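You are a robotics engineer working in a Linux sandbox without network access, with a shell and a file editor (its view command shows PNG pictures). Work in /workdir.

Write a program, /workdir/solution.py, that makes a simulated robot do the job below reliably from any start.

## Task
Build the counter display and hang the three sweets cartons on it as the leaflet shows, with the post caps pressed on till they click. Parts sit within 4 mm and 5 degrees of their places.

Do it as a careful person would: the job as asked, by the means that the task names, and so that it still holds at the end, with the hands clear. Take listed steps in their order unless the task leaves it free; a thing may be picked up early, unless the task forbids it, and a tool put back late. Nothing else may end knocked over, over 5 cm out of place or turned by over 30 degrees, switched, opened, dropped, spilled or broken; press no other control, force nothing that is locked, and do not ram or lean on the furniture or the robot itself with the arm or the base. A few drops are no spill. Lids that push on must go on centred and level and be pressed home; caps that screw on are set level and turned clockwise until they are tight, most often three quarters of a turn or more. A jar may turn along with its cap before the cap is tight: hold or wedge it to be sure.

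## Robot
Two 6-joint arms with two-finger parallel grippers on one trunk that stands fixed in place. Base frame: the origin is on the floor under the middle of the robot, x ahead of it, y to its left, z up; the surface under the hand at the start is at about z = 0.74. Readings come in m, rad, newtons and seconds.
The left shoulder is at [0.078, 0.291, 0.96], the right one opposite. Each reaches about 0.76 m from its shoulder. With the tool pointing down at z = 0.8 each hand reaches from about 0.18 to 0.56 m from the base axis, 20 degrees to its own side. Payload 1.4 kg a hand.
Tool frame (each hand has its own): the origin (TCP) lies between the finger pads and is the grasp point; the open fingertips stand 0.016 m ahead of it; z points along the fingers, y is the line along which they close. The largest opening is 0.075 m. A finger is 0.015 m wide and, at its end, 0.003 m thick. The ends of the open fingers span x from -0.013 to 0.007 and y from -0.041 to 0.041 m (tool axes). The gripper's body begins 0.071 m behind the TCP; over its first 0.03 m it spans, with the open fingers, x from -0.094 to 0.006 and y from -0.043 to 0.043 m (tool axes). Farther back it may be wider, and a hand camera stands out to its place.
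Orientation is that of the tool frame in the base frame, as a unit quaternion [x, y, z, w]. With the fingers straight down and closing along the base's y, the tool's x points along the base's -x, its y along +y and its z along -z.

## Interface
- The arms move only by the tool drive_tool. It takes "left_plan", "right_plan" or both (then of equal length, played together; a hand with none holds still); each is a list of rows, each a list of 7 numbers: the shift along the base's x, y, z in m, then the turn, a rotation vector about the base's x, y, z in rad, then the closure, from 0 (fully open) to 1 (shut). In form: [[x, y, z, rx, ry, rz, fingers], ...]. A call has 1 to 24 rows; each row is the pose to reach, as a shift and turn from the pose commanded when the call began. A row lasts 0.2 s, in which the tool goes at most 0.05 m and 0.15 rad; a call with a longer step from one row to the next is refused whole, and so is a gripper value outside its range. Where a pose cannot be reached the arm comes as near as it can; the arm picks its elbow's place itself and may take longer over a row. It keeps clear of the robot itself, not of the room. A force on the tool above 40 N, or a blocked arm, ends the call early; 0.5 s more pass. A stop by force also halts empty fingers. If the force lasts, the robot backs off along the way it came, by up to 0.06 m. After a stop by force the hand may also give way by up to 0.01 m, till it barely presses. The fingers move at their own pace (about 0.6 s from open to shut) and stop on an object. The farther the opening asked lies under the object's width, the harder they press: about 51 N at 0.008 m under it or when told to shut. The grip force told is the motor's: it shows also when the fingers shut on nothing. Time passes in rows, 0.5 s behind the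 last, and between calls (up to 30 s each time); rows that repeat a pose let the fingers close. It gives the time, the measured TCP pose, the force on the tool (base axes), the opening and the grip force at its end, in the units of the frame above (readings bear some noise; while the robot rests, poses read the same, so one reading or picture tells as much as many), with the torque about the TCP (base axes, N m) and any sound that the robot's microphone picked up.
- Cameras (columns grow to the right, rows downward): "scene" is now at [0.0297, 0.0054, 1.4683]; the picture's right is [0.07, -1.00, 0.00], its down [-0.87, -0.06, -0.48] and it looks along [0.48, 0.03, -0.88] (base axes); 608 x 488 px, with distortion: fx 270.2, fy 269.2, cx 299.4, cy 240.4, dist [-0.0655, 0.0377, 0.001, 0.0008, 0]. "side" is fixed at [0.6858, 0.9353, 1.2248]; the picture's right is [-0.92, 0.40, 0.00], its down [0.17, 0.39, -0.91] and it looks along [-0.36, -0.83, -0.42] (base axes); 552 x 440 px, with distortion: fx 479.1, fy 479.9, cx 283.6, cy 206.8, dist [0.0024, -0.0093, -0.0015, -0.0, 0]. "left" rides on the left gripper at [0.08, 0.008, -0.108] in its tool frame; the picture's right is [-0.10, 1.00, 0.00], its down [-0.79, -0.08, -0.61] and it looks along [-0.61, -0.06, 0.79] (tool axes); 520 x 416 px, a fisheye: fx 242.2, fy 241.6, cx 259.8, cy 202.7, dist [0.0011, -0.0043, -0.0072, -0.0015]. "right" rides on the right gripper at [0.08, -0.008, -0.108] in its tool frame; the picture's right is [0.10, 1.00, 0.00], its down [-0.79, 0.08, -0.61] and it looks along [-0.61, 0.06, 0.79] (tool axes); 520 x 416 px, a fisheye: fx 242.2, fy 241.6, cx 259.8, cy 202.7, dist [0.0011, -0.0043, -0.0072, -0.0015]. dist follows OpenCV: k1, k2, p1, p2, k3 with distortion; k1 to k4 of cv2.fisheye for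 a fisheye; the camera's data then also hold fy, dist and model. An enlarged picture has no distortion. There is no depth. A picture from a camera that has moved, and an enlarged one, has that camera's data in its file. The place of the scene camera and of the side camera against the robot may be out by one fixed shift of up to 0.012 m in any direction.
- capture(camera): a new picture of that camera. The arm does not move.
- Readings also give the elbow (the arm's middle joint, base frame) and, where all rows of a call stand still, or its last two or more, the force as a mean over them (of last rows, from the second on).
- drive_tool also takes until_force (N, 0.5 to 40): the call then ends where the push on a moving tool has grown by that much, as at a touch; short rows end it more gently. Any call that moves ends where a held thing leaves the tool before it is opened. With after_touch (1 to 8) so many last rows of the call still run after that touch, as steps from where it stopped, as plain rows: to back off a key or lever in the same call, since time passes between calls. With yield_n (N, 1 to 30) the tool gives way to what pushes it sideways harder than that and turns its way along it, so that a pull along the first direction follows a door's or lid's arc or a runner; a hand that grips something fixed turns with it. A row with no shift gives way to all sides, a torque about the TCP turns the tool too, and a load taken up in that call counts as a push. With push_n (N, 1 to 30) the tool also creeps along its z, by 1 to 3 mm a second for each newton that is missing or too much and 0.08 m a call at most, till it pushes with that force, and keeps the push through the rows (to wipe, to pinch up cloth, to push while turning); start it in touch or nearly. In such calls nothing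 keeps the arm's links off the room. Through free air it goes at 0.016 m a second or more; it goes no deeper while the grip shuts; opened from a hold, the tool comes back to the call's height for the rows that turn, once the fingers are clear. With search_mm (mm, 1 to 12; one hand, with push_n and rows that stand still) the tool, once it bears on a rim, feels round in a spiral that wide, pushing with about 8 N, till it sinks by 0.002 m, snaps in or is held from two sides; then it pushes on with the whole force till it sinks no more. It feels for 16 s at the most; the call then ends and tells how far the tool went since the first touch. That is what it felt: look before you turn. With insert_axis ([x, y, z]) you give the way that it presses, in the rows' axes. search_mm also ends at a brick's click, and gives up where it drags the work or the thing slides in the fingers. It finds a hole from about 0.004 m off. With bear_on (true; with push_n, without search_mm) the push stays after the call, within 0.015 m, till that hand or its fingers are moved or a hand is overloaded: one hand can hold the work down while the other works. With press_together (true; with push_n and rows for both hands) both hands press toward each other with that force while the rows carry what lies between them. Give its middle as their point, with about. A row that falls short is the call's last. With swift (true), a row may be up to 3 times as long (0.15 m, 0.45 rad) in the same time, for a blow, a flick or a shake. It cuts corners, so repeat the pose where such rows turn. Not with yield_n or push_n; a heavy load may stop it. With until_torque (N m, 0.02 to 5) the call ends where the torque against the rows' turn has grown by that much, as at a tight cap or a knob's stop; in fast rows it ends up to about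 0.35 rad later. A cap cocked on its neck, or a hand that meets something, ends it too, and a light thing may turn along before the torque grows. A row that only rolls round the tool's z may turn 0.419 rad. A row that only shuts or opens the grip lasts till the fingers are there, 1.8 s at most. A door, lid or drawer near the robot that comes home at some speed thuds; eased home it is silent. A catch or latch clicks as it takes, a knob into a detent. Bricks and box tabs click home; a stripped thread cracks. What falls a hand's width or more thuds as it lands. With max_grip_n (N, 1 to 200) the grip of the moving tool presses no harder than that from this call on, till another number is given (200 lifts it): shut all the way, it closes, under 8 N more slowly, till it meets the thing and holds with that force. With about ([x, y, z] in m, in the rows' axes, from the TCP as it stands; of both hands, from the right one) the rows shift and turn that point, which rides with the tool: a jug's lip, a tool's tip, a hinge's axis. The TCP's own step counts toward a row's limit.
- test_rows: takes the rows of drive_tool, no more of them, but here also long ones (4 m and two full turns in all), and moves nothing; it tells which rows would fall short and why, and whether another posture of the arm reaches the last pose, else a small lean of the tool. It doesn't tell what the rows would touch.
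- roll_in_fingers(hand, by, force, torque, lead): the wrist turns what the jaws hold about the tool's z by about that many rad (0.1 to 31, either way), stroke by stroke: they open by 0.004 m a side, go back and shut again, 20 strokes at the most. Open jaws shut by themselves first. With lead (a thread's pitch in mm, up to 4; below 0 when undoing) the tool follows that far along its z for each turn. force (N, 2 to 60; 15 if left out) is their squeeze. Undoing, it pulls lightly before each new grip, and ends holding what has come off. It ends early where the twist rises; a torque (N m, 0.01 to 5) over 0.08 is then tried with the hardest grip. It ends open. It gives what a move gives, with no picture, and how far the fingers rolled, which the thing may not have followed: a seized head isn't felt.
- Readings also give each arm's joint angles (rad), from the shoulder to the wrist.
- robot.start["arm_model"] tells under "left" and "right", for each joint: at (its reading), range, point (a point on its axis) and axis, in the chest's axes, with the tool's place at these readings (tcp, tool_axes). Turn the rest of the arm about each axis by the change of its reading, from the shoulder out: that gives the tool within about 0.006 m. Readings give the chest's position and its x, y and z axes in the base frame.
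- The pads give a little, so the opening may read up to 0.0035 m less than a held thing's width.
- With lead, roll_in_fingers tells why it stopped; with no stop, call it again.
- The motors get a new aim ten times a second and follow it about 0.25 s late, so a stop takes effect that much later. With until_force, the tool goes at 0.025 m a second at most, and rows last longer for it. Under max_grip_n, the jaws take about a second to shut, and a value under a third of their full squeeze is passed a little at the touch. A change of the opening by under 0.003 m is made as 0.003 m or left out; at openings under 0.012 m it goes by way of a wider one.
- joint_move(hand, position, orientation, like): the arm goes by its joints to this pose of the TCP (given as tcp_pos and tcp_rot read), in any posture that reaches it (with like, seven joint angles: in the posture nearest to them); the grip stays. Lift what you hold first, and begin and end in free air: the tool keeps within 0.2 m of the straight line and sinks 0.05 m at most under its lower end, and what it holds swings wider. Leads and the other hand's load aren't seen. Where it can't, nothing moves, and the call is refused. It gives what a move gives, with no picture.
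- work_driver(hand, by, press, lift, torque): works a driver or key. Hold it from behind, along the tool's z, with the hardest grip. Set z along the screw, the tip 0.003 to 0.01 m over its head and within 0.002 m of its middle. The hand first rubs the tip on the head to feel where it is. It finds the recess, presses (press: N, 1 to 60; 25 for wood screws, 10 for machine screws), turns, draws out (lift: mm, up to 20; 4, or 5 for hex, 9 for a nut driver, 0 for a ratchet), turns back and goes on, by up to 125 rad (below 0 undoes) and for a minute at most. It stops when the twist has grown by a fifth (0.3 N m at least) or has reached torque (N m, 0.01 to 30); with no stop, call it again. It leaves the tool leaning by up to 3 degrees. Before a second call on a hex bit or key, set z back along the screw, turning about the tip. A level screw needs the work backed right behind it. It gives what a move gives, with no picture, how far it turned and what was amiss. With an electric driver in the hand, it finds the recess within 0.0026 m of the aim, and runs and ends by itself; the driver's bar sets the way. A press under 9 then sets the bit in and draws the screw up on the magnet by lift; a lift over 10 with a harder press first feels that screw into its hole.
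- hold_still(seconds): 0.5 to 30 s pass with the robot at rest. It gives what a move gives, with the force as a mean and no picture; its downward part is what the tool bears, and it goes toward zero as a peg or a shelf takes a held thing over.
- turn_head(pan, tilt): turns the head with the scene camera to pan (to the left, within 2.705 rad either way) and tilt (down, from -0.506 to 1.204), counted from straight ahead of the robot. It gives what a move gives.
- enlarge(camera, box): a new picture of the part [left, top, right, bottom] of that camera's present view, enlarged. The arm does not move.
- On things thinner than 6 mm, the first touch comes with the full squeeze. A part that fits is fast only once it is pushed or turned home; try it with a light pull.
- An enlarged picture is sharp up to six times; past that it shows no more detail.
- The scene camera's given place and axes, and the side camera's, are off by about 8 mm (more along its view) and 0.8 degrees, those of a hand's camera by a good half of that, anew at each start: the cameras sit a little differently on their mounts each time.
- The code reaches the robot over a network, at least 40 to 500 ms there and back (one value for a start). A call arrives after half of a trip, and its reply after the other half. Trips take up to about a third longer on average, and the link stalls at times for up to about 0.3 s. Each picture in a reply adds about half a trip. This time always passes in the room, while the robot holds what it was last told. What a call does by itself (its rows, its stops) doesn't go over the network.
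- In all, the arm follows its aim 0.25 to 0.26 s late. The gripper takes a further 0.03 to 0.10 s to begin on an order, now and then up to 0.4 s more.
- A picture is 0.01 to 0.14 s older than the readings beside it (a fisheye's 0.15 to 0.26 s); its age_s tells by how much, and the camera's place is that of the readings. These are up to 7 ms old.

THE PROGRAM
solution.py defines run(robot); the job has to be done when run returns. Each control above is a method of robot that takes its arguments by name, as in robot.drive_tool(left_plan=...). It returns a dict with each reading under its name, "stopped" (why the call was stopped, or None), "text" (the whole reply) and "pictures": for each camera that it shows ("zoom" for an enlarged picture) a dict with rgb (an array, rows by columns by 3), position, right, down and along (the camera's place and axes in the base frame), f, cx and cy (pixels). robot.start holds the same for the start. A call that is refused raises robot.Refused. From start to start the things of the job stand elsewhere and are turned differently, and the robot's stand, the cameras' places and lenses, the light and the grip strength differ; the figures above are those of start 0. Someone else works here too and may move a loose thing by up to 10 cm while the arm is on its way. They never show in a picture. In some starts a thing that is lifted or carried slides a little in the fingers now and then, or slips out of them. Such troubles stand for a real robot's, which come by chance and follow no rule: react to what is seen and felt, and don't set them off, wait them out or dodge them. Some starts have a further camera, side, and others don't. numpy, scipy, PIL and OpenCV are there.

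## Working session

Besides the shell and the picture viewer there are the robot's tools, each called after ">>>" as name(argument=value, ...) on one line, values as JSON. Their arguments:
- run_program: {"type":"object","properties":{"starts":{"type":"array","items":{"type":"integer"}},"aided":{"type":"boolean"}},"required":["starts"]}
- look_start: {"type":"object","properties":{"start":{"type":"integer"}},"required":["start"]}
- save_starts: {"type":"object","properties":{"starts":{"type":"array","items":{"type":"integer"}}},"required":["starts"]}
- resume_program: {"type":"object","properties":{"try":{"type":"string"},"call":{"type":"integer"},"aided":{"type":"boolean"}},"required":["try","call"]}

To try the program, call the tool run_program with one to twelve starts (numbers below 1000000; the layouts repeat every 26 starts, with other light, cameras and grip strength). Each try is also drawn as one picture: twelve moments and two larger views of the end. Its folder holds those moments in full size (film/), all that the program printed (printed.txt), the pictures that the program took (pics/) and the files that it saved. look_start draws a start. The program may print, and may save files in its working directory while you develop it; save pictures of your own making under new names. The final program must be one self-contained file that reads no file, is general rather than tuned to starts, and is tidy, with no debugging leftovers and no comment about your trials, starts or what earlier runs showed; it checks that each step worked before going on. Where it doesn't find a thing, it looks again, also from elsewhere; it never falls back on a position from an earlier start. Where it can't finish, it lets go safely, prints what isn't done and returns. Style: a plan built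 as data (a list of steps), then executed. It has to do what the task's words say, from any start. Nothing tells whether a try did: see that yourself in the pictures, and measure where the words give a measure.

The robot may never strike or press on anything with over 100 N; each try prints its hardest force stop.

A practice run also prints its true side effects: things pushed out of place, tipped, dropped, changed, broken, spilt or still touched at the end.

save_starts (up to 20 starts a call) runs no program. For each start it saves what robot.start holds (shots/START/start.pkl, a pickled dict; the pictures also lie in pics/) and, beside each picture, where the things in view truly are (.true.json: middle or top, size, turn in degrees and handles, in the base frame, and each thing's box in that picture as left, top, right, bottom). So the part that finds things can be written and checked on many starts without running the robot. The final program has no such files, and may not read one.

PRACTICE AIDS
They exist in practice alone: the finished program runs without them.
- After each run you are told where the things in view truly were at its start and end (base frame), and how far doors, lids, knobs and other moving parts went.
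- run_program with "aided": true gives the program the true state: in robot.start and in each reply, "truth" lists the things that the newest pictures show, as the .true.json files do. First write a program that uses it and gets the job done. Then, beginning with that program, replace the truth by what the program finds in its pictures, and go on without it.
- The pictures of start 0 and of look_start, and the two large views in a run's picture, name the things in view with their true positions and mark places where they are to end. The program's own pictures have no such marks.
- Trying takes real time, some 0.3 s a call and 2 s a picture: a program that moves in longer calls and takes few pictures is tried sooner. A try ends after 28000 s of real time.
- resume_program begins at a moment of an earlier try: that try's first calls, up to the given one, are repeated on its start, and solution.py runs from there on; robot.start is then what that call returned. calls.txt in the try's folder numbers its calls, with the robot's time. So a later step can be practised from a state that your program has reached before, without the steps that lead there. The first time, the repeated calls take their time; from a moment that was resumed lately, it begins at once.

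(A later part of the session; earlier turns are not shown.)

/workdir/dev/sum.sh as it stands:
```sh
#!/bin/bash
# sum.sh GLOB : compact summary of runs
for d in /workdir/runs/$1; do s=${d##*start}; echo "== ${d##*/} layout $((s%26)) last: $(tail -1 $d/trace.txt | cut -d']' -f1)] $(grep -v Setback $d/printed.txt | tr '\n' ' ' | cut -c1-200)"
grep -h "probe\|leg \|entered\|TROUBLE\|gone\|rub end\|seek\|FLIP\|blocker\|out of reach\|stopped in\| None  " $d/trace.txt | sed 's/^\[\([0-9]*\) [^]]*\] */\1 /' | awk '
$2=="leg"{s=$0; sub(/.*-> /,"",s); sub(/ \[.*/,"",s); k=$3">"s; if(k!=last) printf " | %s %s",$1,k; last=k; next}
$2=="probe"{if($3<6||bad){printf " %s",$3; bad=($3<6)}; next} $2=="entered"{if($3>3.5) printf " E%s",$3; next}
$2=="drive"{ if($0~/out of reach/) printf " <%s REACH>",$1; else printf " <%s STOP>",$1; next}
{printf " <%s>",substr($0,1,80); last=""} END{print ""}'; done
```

```bash
cd /workdir; cat src/c_planning.py | sed -n 1,400p
```

```text
from b_shapes import *  # DEV


# ---------------------------------------------------------------- grasps

@dataclass
class Grasps:
    """Ways to hold a part, as parallel arrays."""
    tool: np.ndarray    # the tool's pose in the part's frame
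    width: np.ndarray
    force: np.ndarray
    cost: np.ndarray
    hand: np.ndarray    # index into HANDS
    leeway: np.ndarray  # how much of the safety margins may be used up, once the grasp has been taken

    def __getitem__(self, i):
        return Grasps(*(a[i] for a in vars(self).values()))

    def __len__(self):
        return len(self.cost)

    def some(self, count, rng):
        """At most count of them: half are the cheapest, the others are drawn by lot."""
        order = np.argsort(self.cost)
        rng.shuffle(order[count // 2:])
        return self[order[:count]]

    def also(self, other):
        return Grasps(*(np.concatenate(pair) for pair in zip(vars(self).values(), vars(other).values())))

    @property
    def skew(self):
        """The angle between the pads and the faces of the part that they hold."""
        return np.arccos(np.abs(self.tool[..., :3, 1]).max(-1).clip(0, 1))

    def plus(self, cost):
        """Those that have a finite further cost, with that added."""
        return replace(self, cost=self.cost + cost)[np.isfinite(self.cost + cost)]


def pinches(point, axis, width, force, cost=0.0, depth=8, step=15, tilt=0):
    """Grasps that close along axis with the pads' middle at point, from all sides and either way round."""
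    first = np.roll(axis, 1)
    frames = [rot(axis, a * DEG) @ np.array([np.cross(s * axis, first), s * axis, first]).T
              for a in range(0, 360, step) for s in (1, -1)]
    return [(at(*point) @ turn(Y, tilt) @ pose(R=R) @ at(-1, 0, -depth), width * MM, force, cost) for R in frames]


def panel_pinches(height):
    rows = [p for y in (0, 30, -30, 60, -60) for p in pinches((0, y, height - 14), X, 6, 50, abs(y) / 100)]
    if height < 75:
        for y, tilt in itertools.product((0, 30, -30), (0, 7, -7, 14, -14)):
            width = height * np.cos(tilt * DEG) + 6 * abs(np.sin(tilt * DEG))
            rows += [p for p in pinches((0, y, height / 2), Z, width, 25, abs(y) / 60 + abs(tilt) / 20, depth=2, tilt=tilt)
                     if abs(p[0][1, 2]) < 0.55]
    else:
        for y, lean, half in itertools.product((35, -35), range(-90, 91, 10), (0, 180)):
            R = rot(Z, half * DEG) @ rot(Y, -lean * DEG) @ DOWN
            edge = ((-3 if half else 3, y, 77.8), (-7, 0, -13)) if lean > 0 else ((0, y, 77.8), (5 if lean else -1, 0, -16))
            rows.append((at(*edge[0], R=R) @ at(*edge[1]), 49 * MM, 50, abs(lean - 80) / 60))
    return rows


def hook_pinches():
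    """By the peg, best at a slant from which the hand's camera still sees the hook's plate, or by the top."""
    by_peg = [(at(z=-30) @ turn(X, roll) @ T, width, force, cost + abs(roll) / 40 + 3 * ramp(T[0, 2], 0.68, 0.45))
              for x in (-22, -29, -36) for roll in (0, 30, -30, 60, -60, 90)
              for T, width, force, cost in pinches((x, 0, -0.5), Y, 4, 50, -(x + 22) / 30, depth=7, step=15 if roll else 5)]
    return by_peg + pinches((0, 0, -5), X, 13.4, 50, 0.3, step=10)


PINCHES = {
    "post": lambda: [p for z in range(25, 230, 20) for axis, width, cost in ((Y, 24, 0), (X, 20, 1))
                     for p in pinches((0, 0, z), axis, width, 50, cost + abs(z - 125) / 100, depth=5)],
    "plain": lambda: panel_pinches(70),
    "notched": lambda: panel_pinches(85),
    "sign": lambda: panel_pinches(50),
    "hook": hook_pinches,
    "cap": lambda: [p for z in (7.5, 9.5, 11) for axis, width in ((Y, 29), (X, 25))
                    for p in pinches((0, 0, z), axis, width, 30, z / 15 - 0.5, depth=10, step=10)],
    "carton": lambda: [p for z in (22, 38) for x in (0, 8, -8) for p in pinches((x, 0, z), Y, 52, 12, abs(x) / 30, depth=6, step=10)]
    + [p for p in pinches((0, 0, 36), X, 34, 12, 0.5, depth=6, step=10)]
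    + [p for p in pinches((0, 0, 90), X, 3, 15, 1.0, depth=8) if p[0][2, 2] < -0.7],
}


# Blocks (mm) within the parts that the fingers can close on: the axes to close along, the skew (degrees) and force they bear.
BLOCKS = {
    "post": [((span(10), span(12), (50, 200)), (0, 1), 15, 50)],
    "plain": [((span(3), span(80), (0, 70)), (0, 2, 2), 15, 30)],
    "notched": [((span(3), span(110), (0, 75)), (0,), 10, 50), *[((span(3), span(24.5, y), (77, 85)), (1,), 8, 50) for y in (35, -35)]],
    "sign": [((span(3), span(80), (0, 50)), (0, 2, 2), 15, 30)],
    "hook": [(((-6.7, -3.7), span(10), (-40, 0)), (0, 1), 15, 30), ((span(6.7), span(10), (-17, 4)), (0, 1), 25, 30),
             (((-50, -10), span(2), span(2, -30)), (1, 2), 45, 50)],
    "cap": [((span(12.5), span(14.5), (0, 15)), (0, 1, 0, 1, 2), 40, 20)],
    "carton": [((span(17), span(26), (0, 52)), (0, 1, 1), 28, 12), ((span(1.5), span(24), (68, 96)), (0,), 15, 15)],
}


def random_grasps(kind, rng, n):
    """Grasps anywhere on the part's blocks and from any side, also askew."""
    blocks = [(np.array(size).T * MM, np.eye(3)[k], skew, force) for size, axes, skew, force in BLOCKS[kind] for k in axes]
    pick = rng.integers(len(blocks), size=n)
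    size, axis, skew, force = (np.array(a)[pick] for a in zip(*blocks))
    skew = skew * DEG * rng.random(n)
    extent = size[:, 1] - size[:, 0]
    shift = (extent - 6 * MM).clip(0) * rng.uniform(-0.5, 0.5, (n, 3)) * (1 - axis)
    y = rng.choice([-1, 1], (n, 1)) * unit(axis + np.tan(skew)[:, None] * unit(np.cross(axis, rng.normal(size=(n, 3)))))
    z = unit(np.cross(y, rng.normal(size=(n, 3))))
    tool = pose(size.mean(1) + shift, np.stack([np.cross(y, z), y, z], -1)) @ pose(rng.uniform([-3, 0, -12], [1, 0, -5], (n, 3)) * MM)
    width = np.minimum((np.abs(y) * extent).sum(1), (extent * axis).sum(1) / np.cos(skew) + 0.015 * np.tan(skew))
    cost = 2 + 5 * skew + norm(size.mean(1) + shift - SHAPES[kind].centre, axis=1) / SHAPES[kind].radius
    return Grasps(tool, width, force, cost, rng.integers(2, size=n), 0 * cost)[width < OPEN - 4 * MM]


def hand_gap(T, width, planes):
    return np.min([gap(shape, poses, planes) for shape, poses in hand_bodies(T, width)], axis=0)


def lowest(bodies):
    """The height of the lowest point of shapes at their poses."""
    return np.min([(T[..., 2, :3] @ shape.corners.T).min(-1) + T[..., 2, 3] - shape.pad for shape, T in bodies], axis=0)


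def fitting(kind, grasps):
    """Those grasps in which nothing but the pads touches the part."""
    return grasps[hand_gap(grasps.tool, grasps.width + 4 * MM, SHAPES[kind].planes) > 0.5 * MM]


def all_grasps(kind):
    tool, width, force, cost = (np.array(a * 2) for a in zip(*PINCHES[kind]()))
    return fitting(kind, Grasps(tool, width, force, cost, np.arange(len(cost)) // (len(cost) // 2), 0 * cost))


def fingertip_presses(point):
    """Tool poses with the lowest corner of the shut fingertips on a point (mm), the steepest being the cheapest."""
    lean, heading, roll = (a.ravel() for a in np.meshgrid(range(0, 61, 10), range(0, 360, 20), range(0, 360, 45)))
    R = rot(Z, heading * DEG) @ rot(Y, lean * DEG) @ rot(Z, roll * DEG) @ DOWN
    tips = np.array(rect((-5, 7), span(3), 16)) * MM
    weight = np.exp(-R[:, 2] @ tips.T / MM)
    tool = at(*point) @ pose(R=R) @ pose(-weight @ tips / weight.sum(1, keepdims=True))
    fit = R[:, 2, 0] < np.sin(35 * DEG)
    tool, cost = np.tile(tool[fit], (2, 1, 1)), np.tile(lean[fit] / 30, 2)
    return Grasps(tool, 0 * cost, 0 * cost, cost, np.arange(len(cost)) // fit.sum(), 0 * cost)


def opening(width):
    return np.clip(width + 0.013, 0.016, OPEN)


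# ---------------------------------------------------------------- parts and their seats

@dataclass
class Seat:
    """A place where a part stays by itself, with the way out of it as shifts (mm) from there."""
    name: str
    pose: np.ndarray
    way: tuple
    cost: float = 0.0
    mates: tuple = ()   # the seats of the parts that make this one
    mouth: float = 0    # how far (mm) above the seat the part first meets a rim that it has to pass

    def poses(self):
        leaning = self.pose @ HOOK_LEAN if self.way == HOOK_WAY else self.pose
        return [self.pose] + [at(*shift) @ leaning for shift in self.way]


@dataclass(eq=False)
class Part:
    name: str
    kind: str
    pose: np.ndarray
    seat: Seat = None
    colour: str = None
    clicked: bool = False
    belief: float = 0.0     # how strongly the pictures have shown that a cap is the way round that its pose says
    missed: tuple = ()      # the spots at which a close look did not find it

    @property
    def shape(self):
        return SHAPES[self.kind]

    @property
    def middle(self):
        return apply(self.pose, self.shape.centre)

    def lay(self, T, seat=None):
        self.pose, self.seat = T, seat or resting(T)

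    def lose(self):
        self.pose, self.seat, self.belief = None, None, 0.0


def up(*heights):
    return tuple((0, 0, z) for z in heights)


# A hook goes on with its top leaning toward the board, so that its lip is sure to pass behind.
HOOK_WAY, HOOK_LEAN = ((0, 0, 26), (-12, 0, 32)), at(0.8, 0, -17) @ turn(Y, 4.5) @ at(z=17)
PEG_WAY = ((0, 0, 7), (-12, 0, 7), (-22, 0, 12), (-42, 0, 12))
SEAT_LIST = [
    Seat("mat", at(), ()),
    *[Seat(f"holder {i}", at(x, y, 0), up(50), mouth=30) for i, (x, y) in enumerate(HOLDERS)],
    *[Seat(f"rack {kind}", at(x, RACK_Y, 0), up(37), mouth=17) for kind, x in RACKS.items()],
    *[Seat(f"rail {i}", at(0, y, RAIL_TOP), HOOK_WAY, mouth=17) for i, y in enumerate(RAIL_Y)],
    *[Seat(f"socket {i}", at(POST_X, s * POST_Y, 10), up(50), mates=("mat",), mouth=35) for i, s in enumerate((1, -1))],
    *[Seat(f"grooves {kind}", at(POST_X, 0, z), up(POST_TOP + 12 - z), mates=("socket 0", "socket 1"), mouth=POST_TOP - z)
      for kind, z in (("plain", 45), ("notched", 115), ("sign", 200))],
    *[Seat(f"notch {i}", at(POST_X, y, 192), HOOK_WAY, mates=("grooves notched",), mouth=17) for i, y in enumerate(NOTCHES)],
    *[Seat(f"top {i}", at(POST_X, s * POST_Y, POST_TOP - 8), up(20), mates=(f"socket {i}",), mouth=8) for i, s in enumerate((1, -1))],
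    *[Seat(f"peg {i}", at(POST_X - 37, y, 76), PEG_WAY, mates=(f"notch {i}",)) for i, y in enumerate(NOTCHES)],
]
SEATS = {seat.name: seat for seat in SEAT_LIST}


def resting(T, cost=0.0):
    return Seat("table", T, up(35), cost)


def dropped(shape, xy, R):
    """Poses with the shape's middle over xy, lowered until it touches the table, the mat or what is fixed on it."""
    T = pose(np.c_[xy, np.zeros(len(xy))], R) @ pose(-shape.centre)
    P = apply(T, np.vstack([shape.corners, shape.points[::3]]))
    floor = np.full(P.shape[:2], TABLE_Z * MM)
    for hull in MAT.hulls + STANDS.hulls + FOOT.hulls:
        low, high = hull.min(0), hull.max(0)
        if (xy.min(0) - shape.radius < high[:2]).all() and (xy.max(0) + shape.radius > low[:2]).all():
            floor = np.maximum(floor, np.where(((P[..., :2] > low[:2]) & (P[..., :2] < high[:2])).all(-1), high[2], -1))
    T[:, 2, 3] += (floor - P[..., 2]).max(1)
    return T


def half_turn(axis, z=0):
    return at(z=z) @ turn(axis, 180) @ at(z=-z)


SAME = {kind: [np.eye(4), half_turn(Z)] for kind in SHAPES}
SAME["hook"] = [np.eye(4)]
SAME["post"] += [half_turn(X, 125), half_turn(Y, 125)]
TURNED_OVER = half_turn(X, 7.6)     # of a cap
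TELLING_SIDE = {"hook": Y, "cap": Z}
SET_DOWN = {"cap": [at(), at(z=12.5) @ turn(Y, 90) @ at(z=-7.5), at(z=14.5) @ turn(X, 90) @ at(z=-7.5)],
            "carton": [at(), at(z=17) @ turn(Y, 90) @ at(z=-40)]}
TAKES = {"foot": ("mat",), "post": ("holder", "socket"), "hook": ("rail", "notch"), "cap": ("top",), "carton": ("peg",),
         **{kind: (f"rack {kind}", f"grooves {kind}") for kind in RACKS}}
LANE = Shape(solid(box((-250, 0), span(50), (-60, 150))), spacing=1000)


def same_pose(part, A, B, shift, angle):
    """Whether two poses put the part, or the part turned so that it looks the same, in one place."""
    centre = pose(part.shape.centre)
    steps = np.array([step_between(A @ same @ centre, B @ centre) for same in SAME[part.kind]])
    return ((norm(steps[:, :3], axis=1) < shift) & (norm(steps[:, 3:], axis=1) < angle)).any()


def variants(kind, seat):
    """The seat for each way round that the part may sit in it. A panel may be let go a little above its end."""
    drops = (0, 14, 24) if seat.name.startswith("grooves") else (0,)
    return [replace(seat, pose=at(z=d) @ seat.pose @ same, way=tuple((x, y, z - d) for x, y, z in seat.way), cost=seat.cost + d / 20, mouth=seat.mouth - d)
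            for d in drops for same in SAME[kind]]


# ---------------------------------------------------------------- what an arm can do

class Arm:
    """An arm's true kinematics in the kit frame, as far as the pictures have shown them."""

    def __init__(self, name, kit):
        self.name, self.side = name, 1 if name == "left" else -1
        self.shoulder = pose([0.06, 0.3 * self.side, 0.96])
        self.base = inv(kit) @ self.shoulder
        self.offset = np.zeros(6)

    def solve(self, T):
        return joints_for(self.side, inv(self.base) @ T)

    def frames(self, q):
        return [self.base @ F for F in links(self.side, q)]

    def slack(self, q):
        """How far joint angles stay from their limits and from the straight elbow."""
        read = q - self.offset
        room = np.minimum(read - JOINT_LOW, JOINT_HIGH - read)
        room[..., 2] = np.minimum((np.minimum(q, read)[..., 2] - FORE_ANGLE - 0.1) / 2, 2.6 - read[..., 2])
        return room.min(-1)

    def bodies(self, q, width):
        F = self.frames(q)
        return list(zip(LIMBS, F)) + hand_bodies(F[-1], width)

    def gap(self, q, width, planes, load=None):
        """Clearance at each posture q; load: a held shape and its pose in the tool's frame."""
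        bodies = self.bodies(q, width)[1:]
        if load:
            bodies.append((load[0], bodies[3][1] @ load[1]))
        with_shoulder = np.concatenate([planes, planes_of([(LIMBS[0], self.base)])])
        told = self.shoulder @ np.array(links(self.side, q - self.offset))
        return np.min([gap(shape, T, with_shoulder if k > 1 else planes) for k, (shape, T) in enumerate(bodies)]
                      + [gap(shape, T, GUARD.planes) for shape, T in [(LIMBS[3], told[3]), *hand_bodies(told[-1], width)]], axis=0)


# ---------------------------------------------------------------- choosing grasps

REGRASP = 3.0
LEAST_SLACK = 0.03
BACK_SHIFTS = [rot(Y, a * DEG) @ (-Z * d * MM) for a, d in ((0, 45), (35, 45), (-35, 45), (0, 75), (70, 45), (0, 30), (-70, 45))]


def poses_of(seats):
    return np.array([seat.pose for seat in seats]).reshape(-1, 4, 4)


def hopeful(costs, count):
    """The indices of the lowest finite costs."""
    return np.argsort(costs)[:min(np.isfinite(costs).sum(), count)]


@dataclass
class Leg:
    """What to do with a held part: put it into a seat, or hold it out in the air for the other hand's grasp."""
    cost: float
    grasp: Grasps
    seat: Seat
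    taker: Grasps = None
    final: bool = False


class World:
    """The arms, the parts and the furniture."""

    def __init__(self, kit):
        self.parts = []
        self.rng = np.random.default_rng(0)
        self.seed = 0           # plans drawn with one seed agree with each other
        self.failures = []      # hands and tool poses with which something went wrong
        self.grasps = {kind: all_grasps(kind) for kind in PINCHES}
        self.place(kit)

    def place(self, kit):
        """Sets the kit frame's pose in the robot's base frame."""
        self.kit = kit
        self.arms = [Arm(name, kit) for name in HANDS]

    def lots(self, draw=0):
        return np.random.default_rng([self.seed, draw])

    def furniture(self):
        return [(shape, np.eye(4)) for shape in (TABLE, MAT, STANDS, ROOM)] + [(TRUNK, inv(self.kit))]

    def standing(self, without=()):
        """All bodies but the table and the mat."""
        return self.bodies(without)[2:]

    def bodies(self, without=()):
        return self.furniture() + [(p.shape, p.pose) for p in self.parts if p not in without and p.pose is not None]

    def loose(self):
        return [p for p in self.parts if p.seat and p.seat.name == "table"]

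    def in_seat(self, name):
        return next((p for p in self.parts if p.seat and p.seat.name == name), None)

    def mates(self, seat):
        return [part for name in seat.mates if (part := self.in_seat(name))]

    def as_built(self, seat):
        """The seat, moved along with the parts that make it."""
        mates = self.mates(seat)
        if not mates:
            return seat
        ideal, real = (np.vstack([apply(T(p), p.shape.corners) for p in mates]) for T in (lambda p: p.seat.pose, lambda p: p.pose))
        R = Rotation.align_vectors(real - real.mean(0), ideal - ideal.mean(0))[0].as_matrix()
        return replace(seat, pose=pose(real.mean(0) - R @ ideal.mean(0), R) @ seat.pose)

    def sits_well(self, part):
        shift, angle = (6, 15) if part.kind == "cap" else (3.5, 4.5)
        return same_pose(part, self.as_built(part.seat).pose, part.pose, shift * MM, angle * DEG)

    def planes(self, hand, without=()):
        """What this hand has to keep clear of, with the other arm parked."""
        return planes_of(self.bodies(without) + self.arms[1 - hand].bodies(PARKED, OPEN))

    def misgiving(self, place, grasps):
        """A cost for each grasp that would bring a hand to about where it has failed before."""
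        cost = np.zeros(len(grasps))
        for hand, T in self.failures if len(grasps) else ():
            cost += 1.2 * (grasps.hand == hand) * np.exp(-norm(step_between(T, place @ grasps.tool) / sigmas(30, 20), axis=1) ** 2)
        return cost

    def reach(self, part, seat, grasps, without=()):
        """The cost of each grasp at a seat (inf if it cannot be had), and the shift by which the open hand backs off."""
        cost, back = np.full(len(grasps), np.inf), np.zeros((len(grasps), 3))
        stops = seat.poses()
        way = np.concatenate([seat.pose[None]] + [straight(a, b, 0.03) for a, b in zip(stops, stops[1:])])
        others = planes_of((p.shape, p.pose) for p in self.loose() if p is not part and p not in without)
        if gap(part.shape, way[-1:], others).min() < 0:
            return cost, back
        for hand, arm in enumerate(self.arms):
            i = np.flatnonzero(grasps.hand == hand)
            q = arm.solve(way @ grasps.tool[i, None])
```

```bash
cd /workdir; cat src/c_planning.py | sed -n 401,730p
```

```text
            slack = np.where(np.abs(np.diff(q, axis=1)).max((1, 2)) < 0.7, arm.slack(q).min(1) + 10 * grasps.leeway[i], -1)
            i, q, slack = (a[slack > LEAST_SLACK] for a in (i, q, slack))
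            if not len(i):
                continue
            planes = self.planes(hand, (part, *without))
            clear = arm.gap(q[:, 0], opening(grasps.width[i]), planes) + grasps.leeway[i]
            i, q, slack, clear = (a[clear > 0] for a in (i, q, slack, clear))
            if not len(i):
                continue
            further = arm.gap(q.reshape(-1, 6), np.repeat(grasps.width[i], len(way)), planes).reshape(len(i), -1)
            clear = np.minimum(clear, further.min(1) + grasps.leeway[i])
            i, slack, clear = (a[clear > 0] for a in (i, slack, clear))
            ease, back[i] = self.back_off(arm, part.shape, seat.pose, grasps[i], planes)
            cost[i] = ease + 0.05 / slack + 3 * MM / (clear + 1.5 * MM)
        return cost + self.misgiving(seat.pose, grasps), back

    @staticmethod
    def back_off(arm, shape, place, grasps, planes):
        """The best straight way for the open hand away from a part: its cost, and the shift in the tool's frame."""
        cost, back = np.full(len(grasps), np.inf), np.zeros((len(grasps), 3))
        own = planes_of([(shape, place)])
        for k, shift in enumerate(BACK_SHIFTS):
            i = np.flatnonzero(cost > 0.5 + 0.1 * k)
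            if not len(i):
                break
            q = arm.solve(place @ grasps.tool[i, None] @ pose(np.array([0, 0.25, 0.5, 1])[:, None] * shift))
            slack = np.where(np.abs(np.diff(q, axis=1)).max((1, 2)) < 0.7, arm.slack(q).min(1) + 10 * grasps.leeway[i], -1)
            i, q = i[slack > LEAST_SLACK], q[slack > LEAST_SLACK, 1:]
            if not len(i):
                continue
            clear = arm.gap(q.reshape(-1, 6), np.repeat(opening(grasps.width[i]), 3), np.concatenate([planes, own])).reshape(-1, 3)
            clear += grasps.leeway[i, None]
            new = np.where((clear.min(1) > 0) & (clear[:, 2] > 4 * MM), 0.1 * k + 4 * MM / np.maximum(clear[:, 2], MM), np.inf)
            i, new = i[new < cost[i]], new[new < cost[i]]
            cost[i], back[i] = new, shift
        return cost, back

    def at_seats(self, part, seats, grasps, without):
        """For each grasp the cost at the best of the seats, and that seat's index."""
        costs = np.array([self.reach(part, seat, grasps, without)[0] + seat.cost for seat in seats])
        return costs.min(0), costs.argmin(0)

    def pickups(self, part, without=()):
        """The grasps with which a part can be taken from where it is. Odd ones are sought where the usual ones are few."""
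        def possible(grasps):
            return grasps.plus(self.reach(part, replace(part.seat, pose=part.pose), grasps, without)[0])

        found = possible(self.grasps[part.kind])
        if len(found) < 8 and part.seat.name == "table":
            grasps = random_grasps(part.kind, self.lots(), 120000)
            grasps = grasps[np.isfinite(self.hopes(part.pose[None], grasps, LEAST_SLACK, TABLE_Z * MM)[0])]
            grasps = grasps[hand_gap(part.pose @ grasps.tool, opening(grasps.width), MAT.planes) > 0]
            found = found.also(possible(fitting(part.kind, grasps[:3000])))
        return found

    def enders(self, part, goal, without=()):
        """The grasps with which a part can be brought into the goal seat."""
        grasps = self.grasps[part.kind]
        return grasps.plus(self.at_seats(part, variants(part.kind, goal), grasps, without)[0])

    def built(self, kinds=("post", "hook", *RACKS)):
        """The world as it will be when the parts of these kinds are in the display, with no loose things."""
        later = copy.copy(self)
        later.parts = [p for p in self.parts if p.kind not in (*kinds, *SET_DOWN)]
        later.parts += [Part(kind, kind, seat.pose, seat) for kind in kinds for seat in SEAT_LIST if seat.name.startswith(TAKES[kind][-1])]
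        return later

    def hardship(self, part):
        """How hard a part is to pick up: the mean cost of the few best grasps."""
        return np.sort(np.r_[self.pickups(part).cost, [9] * 6])[:6].mean()

    def asides(self, part, goal):
        """Legs that bring a loose part to where it is out of the way and can still be had once the display stands."""
        later, rng = self.built(), self.lots()
        seats, starts, ends = self.spare_seats(part, rng), self.pickups(part).some(80, rng), later.enders(part, goal).some(120, rng)
        lanes = [(LANE, at(y=y)) for y in (-80, 80)] + [(LANE, p.pose) for p in self.parts if p.seat and p.seat.name.startswith("rail")]
        room = np.array([gap(part.shape, poses_of(seats), planes_of([lane])) for lane in lanes])
        extra = [s.cost for s in seats] + 2 * (1 - room / FAR).clip(0, 1.5).sum(0)
        hope = extra + sum((self.hopes(poses_of(seats), g) + g.cost).min(1, initial=np.inf) for g in (starts, ends))
        legs = []
        for k in hopeful(hope, 80):
            before = starts.cost + self.reach(part, seats[k], starts)[0]
            cost = before.min() + extra[k]
            if np.isfinite(cost) and np.isfinite(cost := cost + (ends.cost + later.reach(part, seats[k], ends)[0]).min()):
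                legs.append(Leg(cost, starts[before.argmin()], seats[k], final=True))
            if len(legs) == 8:
                break
        return sorted(legs, key=lambda leg: leg.cost)

    def riddance(self, part, grasp):
        """The best way to be rid of a held part: into a spare seat, or else onto the mat as flat as the hand can lay it."""
        tilts = rot(X, np.array([0, 15, -15, 30, -30]) * DEG)[:, None] @ rot(Y, np.arange(-60, 61, 15) * DEG)
        faces = pose(R=tilts.reshape(-1, 3, 3) @ DOWN @ grasp.tool[:3, :3].T) @ pose(-part.shape.centre)
        faces[:, 2, 3] -= np.minimum(lowest([(part.shape, faces)]), lowest(hand_bodies(faces @ grasp.tool, opening(grasp.width))) - MM)
        faces = faces[np.argsort(apply(faces, part.shape.centre)[:, 2])]
        for seats in (self.spare_seats(part, self.rng), *[self.free_spots(part, faces[:n], self.rng) for n in (3, 12, 45)]):
            for k in hopeful(self.hopes(poses_of(seats), grasp[None])[:, 0] + [s.cost for s in seats], 60):
                if np.isfinite(self.reach(part, seats[k], grasp[None])[0][0]):
                    return Leg(0, grasp, seats[k])

    def route(self, part, starts, goal, without=()):
        """The first leg of the cheapest way to bring a part, held with one of the starts, into the goal seat."""
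        if not len(starts):
            return None
        seats = variants(part.kind, goal)
        cost, which = self.at_seats(part, seats, starts, without)
        cost[(starts.skew > 16 * DEG) & bool(goal.mates)] = np.inf
        i = (starts.cost + cost).argmin()
        best = Leg(starts.cost[i] + cost[i], starts[i], seats[which[i]], final=True)
        if best.cost > starts.cost.min() + REGRASP + 1 and len(ends := self.enders(part, goal, without)):
            for draw, between in enumerate((0, 300, 500)):
                best = Router(self, part, without, starts, ends, between, self.lots(draw)).first_leg(best)
                if np.isfinite(best.cost):
                    break
        return best if np.isfinite(best.cost) else None

    def spare_seats(self, part, rng):
        """Free places where the part can be put down for a while."""
        if part.kind not in SET_DOWN:
            return [v for s in self.free_seats(part) if not s.name.startswith("grooves") for v in variants(part.kind, s)[:2]]
        first, *others = SET_DOWN[part.kind]
        return self.free_spots(part, np.array([first] + [face @ same for face in others for same in SAME[part.kind]]), rng)

    def free_seats(self, part):
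        """The seats for parts of this kind that are complete and hold no other part."""
        return [s for s in SEAT_LIST if s.name.startswith(TAKES[part.kind]) and self.in_seat(s.name) in (None, part)
                and len(self.mates(s)) == len(s.mates)]

    def free_spots(self, part, faces, rng, n=2500):
        """Clear places on the mat for the part, lying as one of the faces say; the first is preferred."""
        face = rng.integers(len(faces), size=n) * (rng.random(n) < 0.6)
        spots = rng.uniform([MAT_X[0] + 40, MAT_Y[0] + 30, 0], [MAT_X[1] - 40, MAT_Y[1] - 30, 0], (n, 3)) * MM
        T = pose(spots, rot(Z, rng.uniform(0, 2 * np.pi, n))) @ faces[face]
        planes = planes_of(self.bodies([part]))
        beside = planes[(planes @ np.array([0, 0, -0.02, 1])).max(1) > 0.021]
        free = gap(part.shape, T, beside) > 0.018
        return [resting(t, 0.5 * (f > 0)) for t, f in zip(T[free], face[free])]

    def hopes(self, places, grasps, slack=2 * LEAST_SLACK, floor=0.0):
        """A quick guess at the cost of each grasp at each of the part's poses, from the joints' limits and the floor alone."""
        cost = np.full((len(places), len(grasps)), np.inf)
        for hand, arm in enumerate(self.arms):
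            g = np.flatnonzero(grasps.hand == hand)
            T = places[:, None] @ grasps.tool[g]
            room = arm.slack(arm.solve(T))
            p, k = np.nonzero(room > slack)
            above = lowest(hand_bodies(T[p, k], opening(grasps.width[g[k]]))) > floor
            cost[p, g[k]] = np.where(above, 0.1 / room[p, k], np.inf)
        return cost

    def showing(self, part, grasp, start, eye, n=20000):
        """A posture near start in which a held part turns its telling side to the eye, and the hand's camera sees the mat."""
        arm, planes = self.arms[grasp.hand], self.planes(grasp.hand, [part])
        middles = apply(inv(self.kit), self.rng.uniform([0.22, -0.2, 0.95], [0.42, 0.2, 1.2], (n, 3)))
        places = pose(middles, Rotation.random(n, self.rng).as_matrix()) @ pose(-part.shape.centre)
        tools = places @ grasp.tool
        q = arm.solve(tools)
        facing = np.abs((places[:, :3, :3] @ TELLING_SIDE[part.kind] * unit(eye - middles)).sum(1))
        astray = 1 + (tools[:, :3, :3] @ HAND_SIGHT * unit(middles)).sum(1)
        cost = np.where(arm.slack(q) > 0.12, 8 * np.abs(facing - 0.8) + 2 * astray + 2 * norm((q - start) * LEVER, axis=1), np.inf)
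        best = hopeful(cost, 150)
        best = best[arm.gap(q[best], grasp.width, planes, (part.shape, inv(grasp.tool))) > 0.025]
        covered = [hidden(apply(places[k], part.shape.points), eye, planes_of(arm.bodies(q[k], grasp.width)), -MM).mean() for k in best]
        return q[best[(cost[best] + 6 * np.array(covered)).argmin()]] if len(best) else start

    def meeting(self, part, place, mine, other, without=()):
        """Cost and back-off shift for one hand of a handover while the other holds the part at place."""
        arm, second = self.arms[mine.hand], self.arms[other.hand]
        planes = planes_of(self.bodies([part, *without]) + second.bodies(second.solve(place @ other.tool), opening(other.width)))
        clear = arm.gap(arm.solve(place @ mine.tool)[None], opening(mine.width), planes)[0]
        cost, back = self.back_off(arm, part.shape, place, mine[None], planes)
        return (cost + self.misgiving(place, mine[None]))[0] + (0.008 / clear if clear > 0.006 else np.inf), back[0]


class Router:
    """Seeks the cheapest chain of set-downs and handovers from one of the start grasps to one of the end grasps.

    Each link has a guessed cost at first, and is checked in full only once it lies on the best chain.
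    """

    def __init__(self, world, part, without, starts, ends, between, rng):
        self.world, self.part, self.without = world, part, without
        starts, ends, usual = starts.some(80, rng), ends.some(120, rng), world.grasps[part.kind]
        self.grasps = grasps = starts.also(usual[rng.permutation(len(usual))[:between]]).also(ends)
        self.is_start, self.is_end = np.arange(len(grasps)) < len(starts), np.arange(len(grasps)) >= len(grasps) - len(ends)
        self.seats = world.spare_seats(part, rng)
        self.at_seat = world.hopes(poses_of(self.seats), grasps)
        self.passing = np.full((len(grasps), len(grasps)), np.inf)
        self.seat_checked, self.meetings = np.zeros(len(self.seats), bool), {}
        if between or part.kind not in SET_DOWN:
            middles = apply(inv(world.kit), rng.uniform([0.25, -0.15, 0.93], [0.42, 0.2, 1.12], (1500, 3)))
            places = pose(middles, Rotation.random(len(middles), rng).as_matrix()) @ pose(-part.shape.centre)
            self.places = places[gap(part.shape, places, planes_of(world.bodies([part, *without]))) >= 0.03]
            self.in_air = world.hopes(self.places, grasps) + (part.kind in SET_DOWN)
            for a in np.flatnonzero(~self.is_end):
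                b = np.flatnonzero(~self.is_start & (grasps.hand != grasps.hand[a]))
                b = b[hand_gap(grasps.tool[b], opening(grasps.width[b]), planes_of(hand_bodies(grasps.tool[a], opening(grasps.width[a])))) > 0.008]
                there = self.in_air[np.isfinite(self.in_air[:, a])]
                self.passing[a, b] = (there[:, a, None] + there[:, b]).min(0, initial=np.inf)

    def best_chain(self, distrust):
        """The cheapest chain's cost and its links (grasp, seat or None, next grasp); unchecked links cost distrust more."""
        at_seat = self.at_seat + distrust / 2 * ~self.seat_checked[:, None]
        passing = self.passing + distrust
        for a, b in self.meetings:
            passing[a, b] = self.passing[a, b]
        to_go = np.where(self.is_end, 0, np.inf)
        while True:
            taking = np.where(self.is_start, np.inf, REGRASP + self.grasps.cost + to_go)
            by_seat = at_seat + ((at_seat + taking).min(1) + [s.cost for s in self.seats])[:, None]
            by_air = passing + taking
            shorter = np.minimum(by_seat.min(0, initial=np.inf), by_air.min(1))
            if not (shorter < to_go).any():
                break
            to_go = np.minimum(to_go, shorter)
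        total = np.where(self.is_start, self.grasps.cost + to_go, np.inf)
        links, a = [], total.argmin()
        while np.isfinite(total.min()) and not self.is_end[a]:
            seat = None if by_air[a].min() == to_go[a] else by_seat[:, a].argmin()
            links.append((a, seat, (by_air[a] if seat is None else at_seat[seat] + taking).argmin()))
            a = links[-1][2]
        return total.min(), links

    def check(self, a, seat, b):
        """Puts a link's true cost in place of the guess. Grasps that disappoint are trusted less elsewhere."""
        world, grasps = self.world, self.grasps
        if seat is not None:
            g = np.isfinite(self.at_seat[seat])
            self.at_seat[seat, g] = world.reach(self.part, self.seats[seat], grasps[g], self.without)[0]
            self.seat_checked[seat] = True
            self.at_seat[np.ix_(~self.seat_checked, g & np.isinf(self.at_seat[seat]))] += 0.05
            return
        hope = self.in_air[:, a] + self.in_air[:, b]
        for k in hopeful(hope, 3):
            cost = hope[k] + sum(world.meeting(self.part, self.places[k], grasps[i], grasps[j], self.without)[0] for i, j in ((a, b), (b, a)))
            if np.isfinite(cost):
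                break
        else:
            self.passing[a] += 0.1
            self.passing[:, b] += 0.1
        self.passing[a, b], self.meetings[a, b] = cost, Seat("air", self.places[k], ())

    def first_leg(self, rival):
        """The first leg of the best chain that holds up, or the rival leg if there is no cheaper one."""
        for distrust in np.r_[0.5 + 0.04 * np.arange(150), 1e3]:
            cost, links = self.best_chain(distrust)
            if cost >= min(rival.cost, 1e3):
                break
            unchecked = [(a, seat, b) for a, seat, b in links if not ((a, b) in self.meetings if seat is None else self.seat_checked[seat])]
            if not unchecked:
                a, seat, b = links[0]
                return Leg(cost, self.grasps[a], *((self.meetings[a, b], self.grasps[b]) if seat is None else (self.seats[seat],)))
            self.check(*unchecked[0])
        return rival


# ---------------------------------------------------------------- finding ways

LEVER = np.array([0.5, 0.5, 0.4, 0.3, 0.25, 0.15])     # about how far the arm's parts move for a radian of each joint


class Wayfinder:
    """Finds postures between which an arm can move straight, by growing a tree of ways from either end."""

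    def __init__(self, arm, rng, ends, clearance):
        self.arm, self.rng, self.ends, self.clearance = arm, rng, np.array(ends), clearance
        self.end_gaps = clearance(self.ends)
        self.slack = min(arm.slack(self.ends).min() - 0.01, 0.1)
        self.room = FAR / 2

    def advance(self, a, b, partly=False):
        """The share of each straight way from a to b that is free, or 0 unless partly. Near the ends, less room will do."""
        count = (norm((b - a) * LEVER, axis=1) / 0.012).astype(int) + 1
        owner = np.repeat(np.arange(len(b)), count)
        steps = np.arange(len(owner)) - np.repeat(np.cumsum(count) - count, count)
        q = b[owner] - (1 - (steps + 1) / count[owner])[:, None] * (b - a)[owner]
        needed = (self.end_gaps - 0.002 + 0.06 * norm((q[:, None] - self.ends) * LEVER, axis=2)).min(1).clip(None, self.room)
        free = count.copy()
        for batch in (steps % 9 == 5, (steps % 3 == 2) & (steps % 9 != 5), steps % 3 != 2):
            k = np.flatnonzero(batch & (steps < free[owner]))
            k = k[self.clearance(q[k]) < needed[k]]
            np.minimum.at(free, owner[k], steps[k] * partly)
        return free / count

    def aims(self, tree, n=14):
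        """Random postures: some a little back, up or aside from the tree's tips, some round the straight way."""
        rng, tips = self.rng, np.array([tree[k][-1] for k in self.rng.integers(len(tree), size=n)])
        T, moves = self.arm.frames(tips)[-1], rng.normal(size=(n, 6)) * sigmas(50, 10) * rng.random((n, 1))
        moves[:, :3] += rng.uniform(-0.08, 0.16, (n, 1)).clip(0) * T[:, 2, :3] - rng.uniform(-0.08, 0.16, (n, 1)).clip(0) * Z
        wide = self.ends[0] + rng.uniform(-0.2, 1.2, (n, 1)) * np.diff(self.ends, axis=0) + rng.normal(size=(n, 6)) * rng.uniform(0.05, 0.7, (n, 1))
        aims = np.vstack([self.arm.solve(T @ twist(moves)), wide])
        return aims[self.arm.slack(aims) > self.slack]

    def grow(self, tree, aims, most):
        """Lengthens the ways of a tree toward the aims. Gives those that got there, by the aim's index."""
        tips = np.array([way[-1] for way in tree])
        distance = norm((aims[:, None] - tips) * LEVER, axis=2)
        nearest, far = distance.argmin(1), distance.min(1) + 1e-9
        a, limit = tips[nearest], np.minimum(1, most / far)
        share = limit * self.advance(a, a + limit[:, None] * (aims - a), partly=True)
        ways = [tree[k] + [q] for k, q in zip(nearest, a + share[:, None] * (aims - a))]
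        tree += [way for way, gained in zip(ways, share * far) if gained > 0.012]
        return {k: ways[k] for k in np.flatnonzero(share == 1)}

    def shortened(self, way):
        """The way with its corners cut, and in the opposite direction."""
        points = np.vstack([np.linspace(a, b, int(norm((b - a) * LEVER) / 0.06) + 2)[1:] for a, b in zip(way, way[1:])])
        short = [way[0]]
        while len(points):
            farthest_first = np.array_split(np.arange(len(points))[::-1], len(points) // 5 + 1)
            k = next((k for some in farthest_first for k in some[self.advance(short[-1], points[some]) == 1]), 0)
            short, points = short + [points[k]], points[k + 1:]
        return short[::-1]

    def find(self):
        trees = [[self.ends[0]]], [[self.ends[1]]]
        for k, room in enumerate(np.linspace(0.027, 0.004, 40)):
            self.room = min(room, FAR / 2)
            if self.advance(self.ends[0], self.ends[1:])[0] == 1:
                return self.ends
            tree, other = trees[k % 2], trees[1 - k % 2]
            old = len(tree)
            self.grow(tree, self.aims(tree), 0.25)
            fresh = tree[old:] or tree[:1]
            ways = [fresh[i] + way[-2::-1] for i, way in self.grow(other, np.array([way[-1] for way in fresh]), np.inf).items()]
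            if ways:
                way = min(ways, key=lambda way: norm(np.diff(way, axis=0) * LEVER, axis=1).sum())
                return self.shortened(self.shortened(way[::-1] if k % 2 else way))
        return None
```

```bash
cd /workdir; grep -h -B1 -A4 "left the tool" runs/02[45]_*/trace.txt | cut -c1-200 | head -50; dev/sum.sh '025_start26[0157]' | cut -c1-900; dev/sum.sh '025_start273' | cut -c1-900
```

```text
[161 244/468] probe -15.3
[162 246/470]    drive right 4 {} F [-0.6, -1.0, -1.7] w 0.0237 46.8 stopped in row 4 (right hand): the held thing left the tool; the commanded pose is now the measured one
[162 246/470]       miss r 4 [-21.1, 56.8, 67.1] [33.3, -8.5, 17.3] dq [1.34, 0.5, -1.9, -14.67, -12.47, 20.94]
[163 246/471] look045 r m0.10/48 cam[0.0 0.0 0.0 0.0 0.0 0.0] | post q0.09 d[0.3 -2.9 5.7 -0.9 -1.0 -0.5] ERR[6.0, -59.0, 45.3] yaw-4 tilt 32/42 | foot qnan d[0.0 0.0 0.0 0.0 0.0 0.0] ERR[0.0, -2.0, 0
[165 246/473] look046 r m0.07/99 cam[-0.0 -0.0 0.0 -0.0 -0.0 -0.0] | post q0.07 d[-0.5 2.2 2.4 -3.9 -14.3 -5.2] ERR[6.7, -58.4, 47.2] yaw-4 tilt 31/41 | foot qnan d[0.0 0.0 0.0 0.0 0.0 0.0] ERR[0.0, -
[165 246/476] seek in hand 0.05 0.43 [-4. 10. 39. 11.  3.  3.]
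--
[184 261/506] leg post 5.3 right at [-6.0, 7.0, 139.0] z [0.99, 0.0, 0.14] w24 -> air [-125.0, -244.0, 199.0]
[185 267/508]    drive right 19 {} F [1.4, 1.5, -1.2] w 0.0011 0.1 stopped in row 7 (right hand): the held thing left the tool; the commanded pose is now the measured one
[185 267/508]       miss r 19 [139.1, 219.4, -65.8] [-22.8, -76.0, -0.2] dq [33.37, 29.46, 2.99, -92.84, 64.97, -19.51]
[185 267/508] TROUBLE the post slipped out of the right hand 
[186 270/509]    drive right 5 {'until_force': 8} F [-0.1, 0.5, 0.6] w 0.0 45.5 
[186 270/509]       miss r 5 [0.9, -0.4, -1.0] [-0.2, -0.2, 0.1] dq [-0.1, 0.2, 0.15, -0.64, -0.11, -0.46]
--
[267 474/499]    drive right 1 {'max_grip_n': 50.0} F [-1.4, 0.5, 0.2] w 0.0026 50.9 
[268 476/501]    drive right 7 {} F [-0.5, -0.3, -0.7] w 0.0 39.6 stopped in row 7 (right hand): the held thing left the tool; the commanded pose is now the measured one
[268 476/501]       miss r 7 [0.6, -0.2, -1.0] [-0.1, -0.2, -0.2] dq [0.04, 0.2, 0.11, -0.42, 0.25, 0.14]
[268 476/501] TROUBLE the hook slipped out of the right hand 
[269 479/502]    drive right 6 {'until_force': 8} F [0.3, 0.1, -1.0] w 0.0 39.4 
[269 479/502]       miss r 6 [-2.0, 0.5, -0.8] [-0.0, 0.2, 0.1] dq [0.19, -0.13, 0.28, 0.06, -0.01, 0.15]
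--
[192 303/373]    drive left 1 {'max_grip_n': 50.0} F [0.6, 0.7, 1.7] w 0.0055 53.3 
[193 304/374]    drive left 6 {} F [-0.3, -0.3, -0.3] w 0.0 41.1 stopped in row 5 (left hand): the held thing left the tool; the commanded pose is now the measured one
[193 304/374]       miss l 6 [1.7, -0.1, -11.5] [-0.2, -0.0, -0.4] dq [-0.03, 0.99, 1.04, -2.12, -0.18, -0.4]
[193 304/374] TROUBLE the plain pegboard slipped out of the left hand 
[194 307/376]    drive left 6 {'until_force': 8} F [-1.6, 0.2, 0.1] w 0.0 41.2 
[194 307/376]       miss l 6 [1.2, 1.6, -0.2] [0.0, -0.1, -0.1] dq [-0.2, 0.18, -0.25, -0.15, -0.02, -0.36]
--
[455 680/755]       miss l 4 [-1.5, -0.6, -2.2] [0.0, 0.1, 0.1] dq [0.01, 0.09, 0.51, -0.49, 0.08, 0.08]
[456 683/758]    drive left 13 {} F [1.0, 1.7, 0.2] w 0.0132 0.0 stopped in row 13 (left hand): the held thing left the tool; the commanded pose is now the measured one heard: thud
[456 683/758]       miss l 13 [1.7, 1.5, 1.4] [0.2, 0.0, 0.3] dq [-0.18, 0.05, -0.56, 0.42, 0.23, 0.07]
[456 683/758] TROUBLE the left arm did not get through: stopped in row 13 (left hand): the held thing left the tool; the commanded pose is now the measured one 
[458 685/760]       miss l 4 [-0.3, -0.4, -1.3] [-0.2, 0.4, 0.2] dq [0.02, -0.02, 0.5, -0.51, -0.16, 0.49]
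[458 685/760] TROUBLE the cap slipped out of the left hand 
[459 688/761]    drive left 5 {'until_force': 8} F [-0.6, 0.3, -0.4] w 0.0011 0.0 
[459 688/761]       miss l 5 [-0.5, -1.0, 1.7] [0.2, -0.3, 0.2] dq [0.15, -0.65, 0.16, -0.63, 0.08, 0.88]
--
[671 1046/1141] leg red carton 3.2 right at [-4.0, 0.0, 43.0] z [-0.77, 0.0, -0.64] w52 -> peg 0 [-12.0, 70.0, 76.0]
[672 1050/1144]    drive right 24 {} F [-0.5, 1.2, -2.0] w 0.0365 0.1 stopped in row 12 (right hand): the held thing left the tool; the commanded pose is now the measured one
[672 1050/1144]       miss r 28 [10.4, -283.4, 68.4] [-2.2, -2.3, -38.9] dq [-26.98, -25.44, 21.06, 11.01, 9.39, 10.71]
[672 1050/1144] TROUBLE the right arm did not get through: stopped in row 12 (right hand): the held thing left the tool; the commanded pose is now the measured one 
[673 1050/1145] leg red carton 2.1 right at [-4.0, 1.0, 43.0] z [-0.77, -0.0, -0.64] w52 -> peg 0 [-12.0, 70.0, 76.0]
[674 1054/1147]       miss r 16 [-1.0, 0.2, 2.0] [0.3, -0.1, -0.3] dq [0.12, -0.29, 0.03, 0.31, 0.17, 0.51]
[674 1054/1147] TROUBLE the red carton slipped out of the right hand 
[675 1057/1148]    drive right 5 {'until_force': 8} F [0.6, 0.2, -0.3] w 0.0 40.6 
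--
[571 1000/978] leg pink carton 2.2 right at [-4.0, 0.0, 43.0] z [0.77, 0.0, -0.64] w52 -> peg 2 [-12.0, -70.0, 76.0]
[572 1007/982]    drive right 22 {} F [1.0, 1.3, -0.6] w 0.0342 0.0 stopped in row 22 (right hand): the held thing left the tool; the commanded pose is now the measured one
[572 1007/982]       miss r 22 [-0.6, -1.6, 0.2] [-0.7, 0.8, 0.6] dq [-0.21, -0.03, -0.44, 1.07, -0.64, -0.67]
[572 1007/982] TROUBLE the right arm did not get through: stopped in row 22 (right hand): the held thing left the tool; the commanded pose is now the measured one 
== 025_start260 layout 0 last: [448 797/858] Not done: the sign into the grooves. Not done: the left cap onto its post. Not done: the left cap pressed till it clicks. Not done: the right cap onto its post. Not done: the right cap pressed till it
 | 30 cap>table | 48 post>socket 0 <62 TROUBLE the post slipped out of the right hand > | 74 post>air | 103 post>socket 0 | 122 post>socket 1 | 149 plain>air | 178 plain>grooves plain | 195 notched>grooves notched 1.3 11.5 | 234 hook>notch 0 | 259 hook>notch 1 <268 STOP> <268 TROUBLE the hook slipped out of the right hand > <279 found hook None  v1.00 m0.25(t1) v1.00 m0.15(t0) v1.00 m0.13(t0)> | 283 hook>notch 1 | 296 hook>rail 1 | 309 hook>notch 2 | 337 hook>notch 1 | 364 hook>air | 392 hook>notch 2 | 408 sign>grooves sign <420 TROUBLE the sign slipped out of the left hand > | 432 sign>air | 436 sign>436 leg sign None <436 TROUBLE no way to bring the sign there > | 438 sign>grooves sign | 442 sign>442 leg sign None <442 TROUBLE no way to bring the sign there > <444 TROUBLE there is no way to get at the sign > <445 TROUBLE there is no way to get at the sign > <446 TROUBLE there is no way
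== 025_start261 layout 1 last: [533 1686/2051] Not done: the notched pegboard into the grooves. Not done: the left hook into its notch. Not done: the middle hook into its notch. Not done: the right hook into its notch. Not done: the sign into the 
 <11 found cap None  v0.26 m0.27(t90) v0.31 m0.24(t0) v0.32 m0.20(t180)> <11 found cap None  v0.26 m0.27(t90) v0.31 m0.24(t0) v0.32 m0.20(t180)> <29 found cap None  v0.27 m0.25(t90) v0.20 m0.26(t90) v0.19 m0.25(t90)> | 30 post>socket 0 | 56 post>socket 1 | 87 plain>air | 119 plain>grooves plain | 142 notched>grooves notched <159 TROUBLE the notched pegboard slipped out of the left hand > <170 found notched pegboard None  v1.00 m0.20(t0) v1.00 m0.14(t3) v0.50 m0.18(t90> <170 found cap None  v1.00 m0.23(t0) v1.00 m0.18(t0) v0.28 m0.22(t180)> <172 found notched pegboard None  v1.00 m0.21(t0) v1.00 m0.13(t0) v0.53 m0.13(t90> <172 found cap None  v1.00 m0.20(t0) v1.00 m0.18(t0) v0.28 m0.18(t180)> <174 found notched pegboard None  v1.00 m0.16(t2) v1.00 m0.09(t2) v0.43 m0.21(t90> <174 found cap None  v1.00 m0.20(t0) v1.00 m0.18(t0) v0.27 m0.17(t0)> <176 found notched pegboard None  v1.00 m0.16(
== 025_start265 layout 5 last: [170 218/321] Not done: the notched pegboard into the grooves. Not done: the left hook into its notch. Not done: the middle hook into its notch. Not done: the right hook into its notch. Not done: the sign into the 
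 | 30 post>socket 0 | 57 post>socket 1 | 87 plain>air | 116 plain>grooves plain | 134 notched>grooves notched <152 TROUBLE the notched pegboard slipped out of the left hand > <164 TROUBLE there is no way to get at the notched pegboard > <165 TROUBLE there is no way to get at the notched pegboard > <166 TROUBLE there is no way to get at the notched pegboard > <167 TROUBLE there is no way to get at the notched pegboard > <168 TROUBLE there is no way to get at the notched pegboard > <169 TROUBLE there is no way to get at the notched pegboard > <170 TROUBLE there is no way to get at the notched pegboard >
== 025_start267 layout 7 last: [201 284/416] Not done: the notched pegboard into the grooves. Not done: the left hook into its notch. Not done: the middle hook into its notch. Not done: the right hook into its notch. Not done: the sign into the 
 <29 found cap None  v0.37 m0.23(t90) v0.36 m0.28(t91) v0.39 m0.25(t82)> | 30 post>socket 0 | 61 post>socket 1 | 87 plain>air <104 TROUBLE the plain pegboard slipped out of the left hand > | 116 plain>air | 144 plain>grooves plain | 168 notched>grooves notched <183 TROUBLE the notched pegboard slipped out of the left hand > <195 TROUBLE there is no way to get at the notched pegboard > <196 TROUBLE there is no way to get at the notched pegboard > <197 TROUBLE there is no way to get at the notched pegboard > <198 TROUBLE there is no way to get at the notched pegboard > <199 TROUBLE there is no way to get at the notched pegboard > <200 TROUBLE there is no way to get at the notched pegboard > <201 TROUBLE there is no way to get at the notched pegboard >
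== 025_start273 layout 13 last: [469 1484/1790] Not done: the notched pegboard into the grooves. Not done: the left hook into its notch. Not done: the middle hook into its notch. Not done: the right hook into its notch. Not done: the sign into the 
 <11 found cap None  v0.23 m0.19(t90) v0.20 m0.19(t0) v0.20 m0.18(t90)> <11 found cap None  v0.23 m0.19(t90) v0.20 m0.19(t0) v0.20 m0.18(t90)> | 30 post>socket 0 | 62 post>socket 1 | 94 plain>air <111 TROUBLE the plain pegboard slipped out of the left hand > | 123 plain>grooves plain | 154 notched>grooves notched <169 TROUBLE the notched pegboard slipped out of the left hand > | 181 notched>air | 185 notched>grooves notched <188 found notched pegboard None  v-6.75 m0.52(t0) v-6.82 m0.52(t0) v-6.75 m0.52(> <188 TROUBLE the notched pegboard is not where it was > | 198 notched>air <202 found notched pegboard None  v0.20 m0.13(t180) v0.24 m0.13(t178) v0.22 m0.13> <202 TROUBLE the notched pegboard is not where it was > <211 found notched pegboard None  v0.56 m0.50(t179) v0.56 m0.48(t180) v0.56 m0.50> <213 found notched pegboard None  v0.56 m0.49(t179) v0.56 m0.50(t179) v0.56 m0.46> <215 found
```

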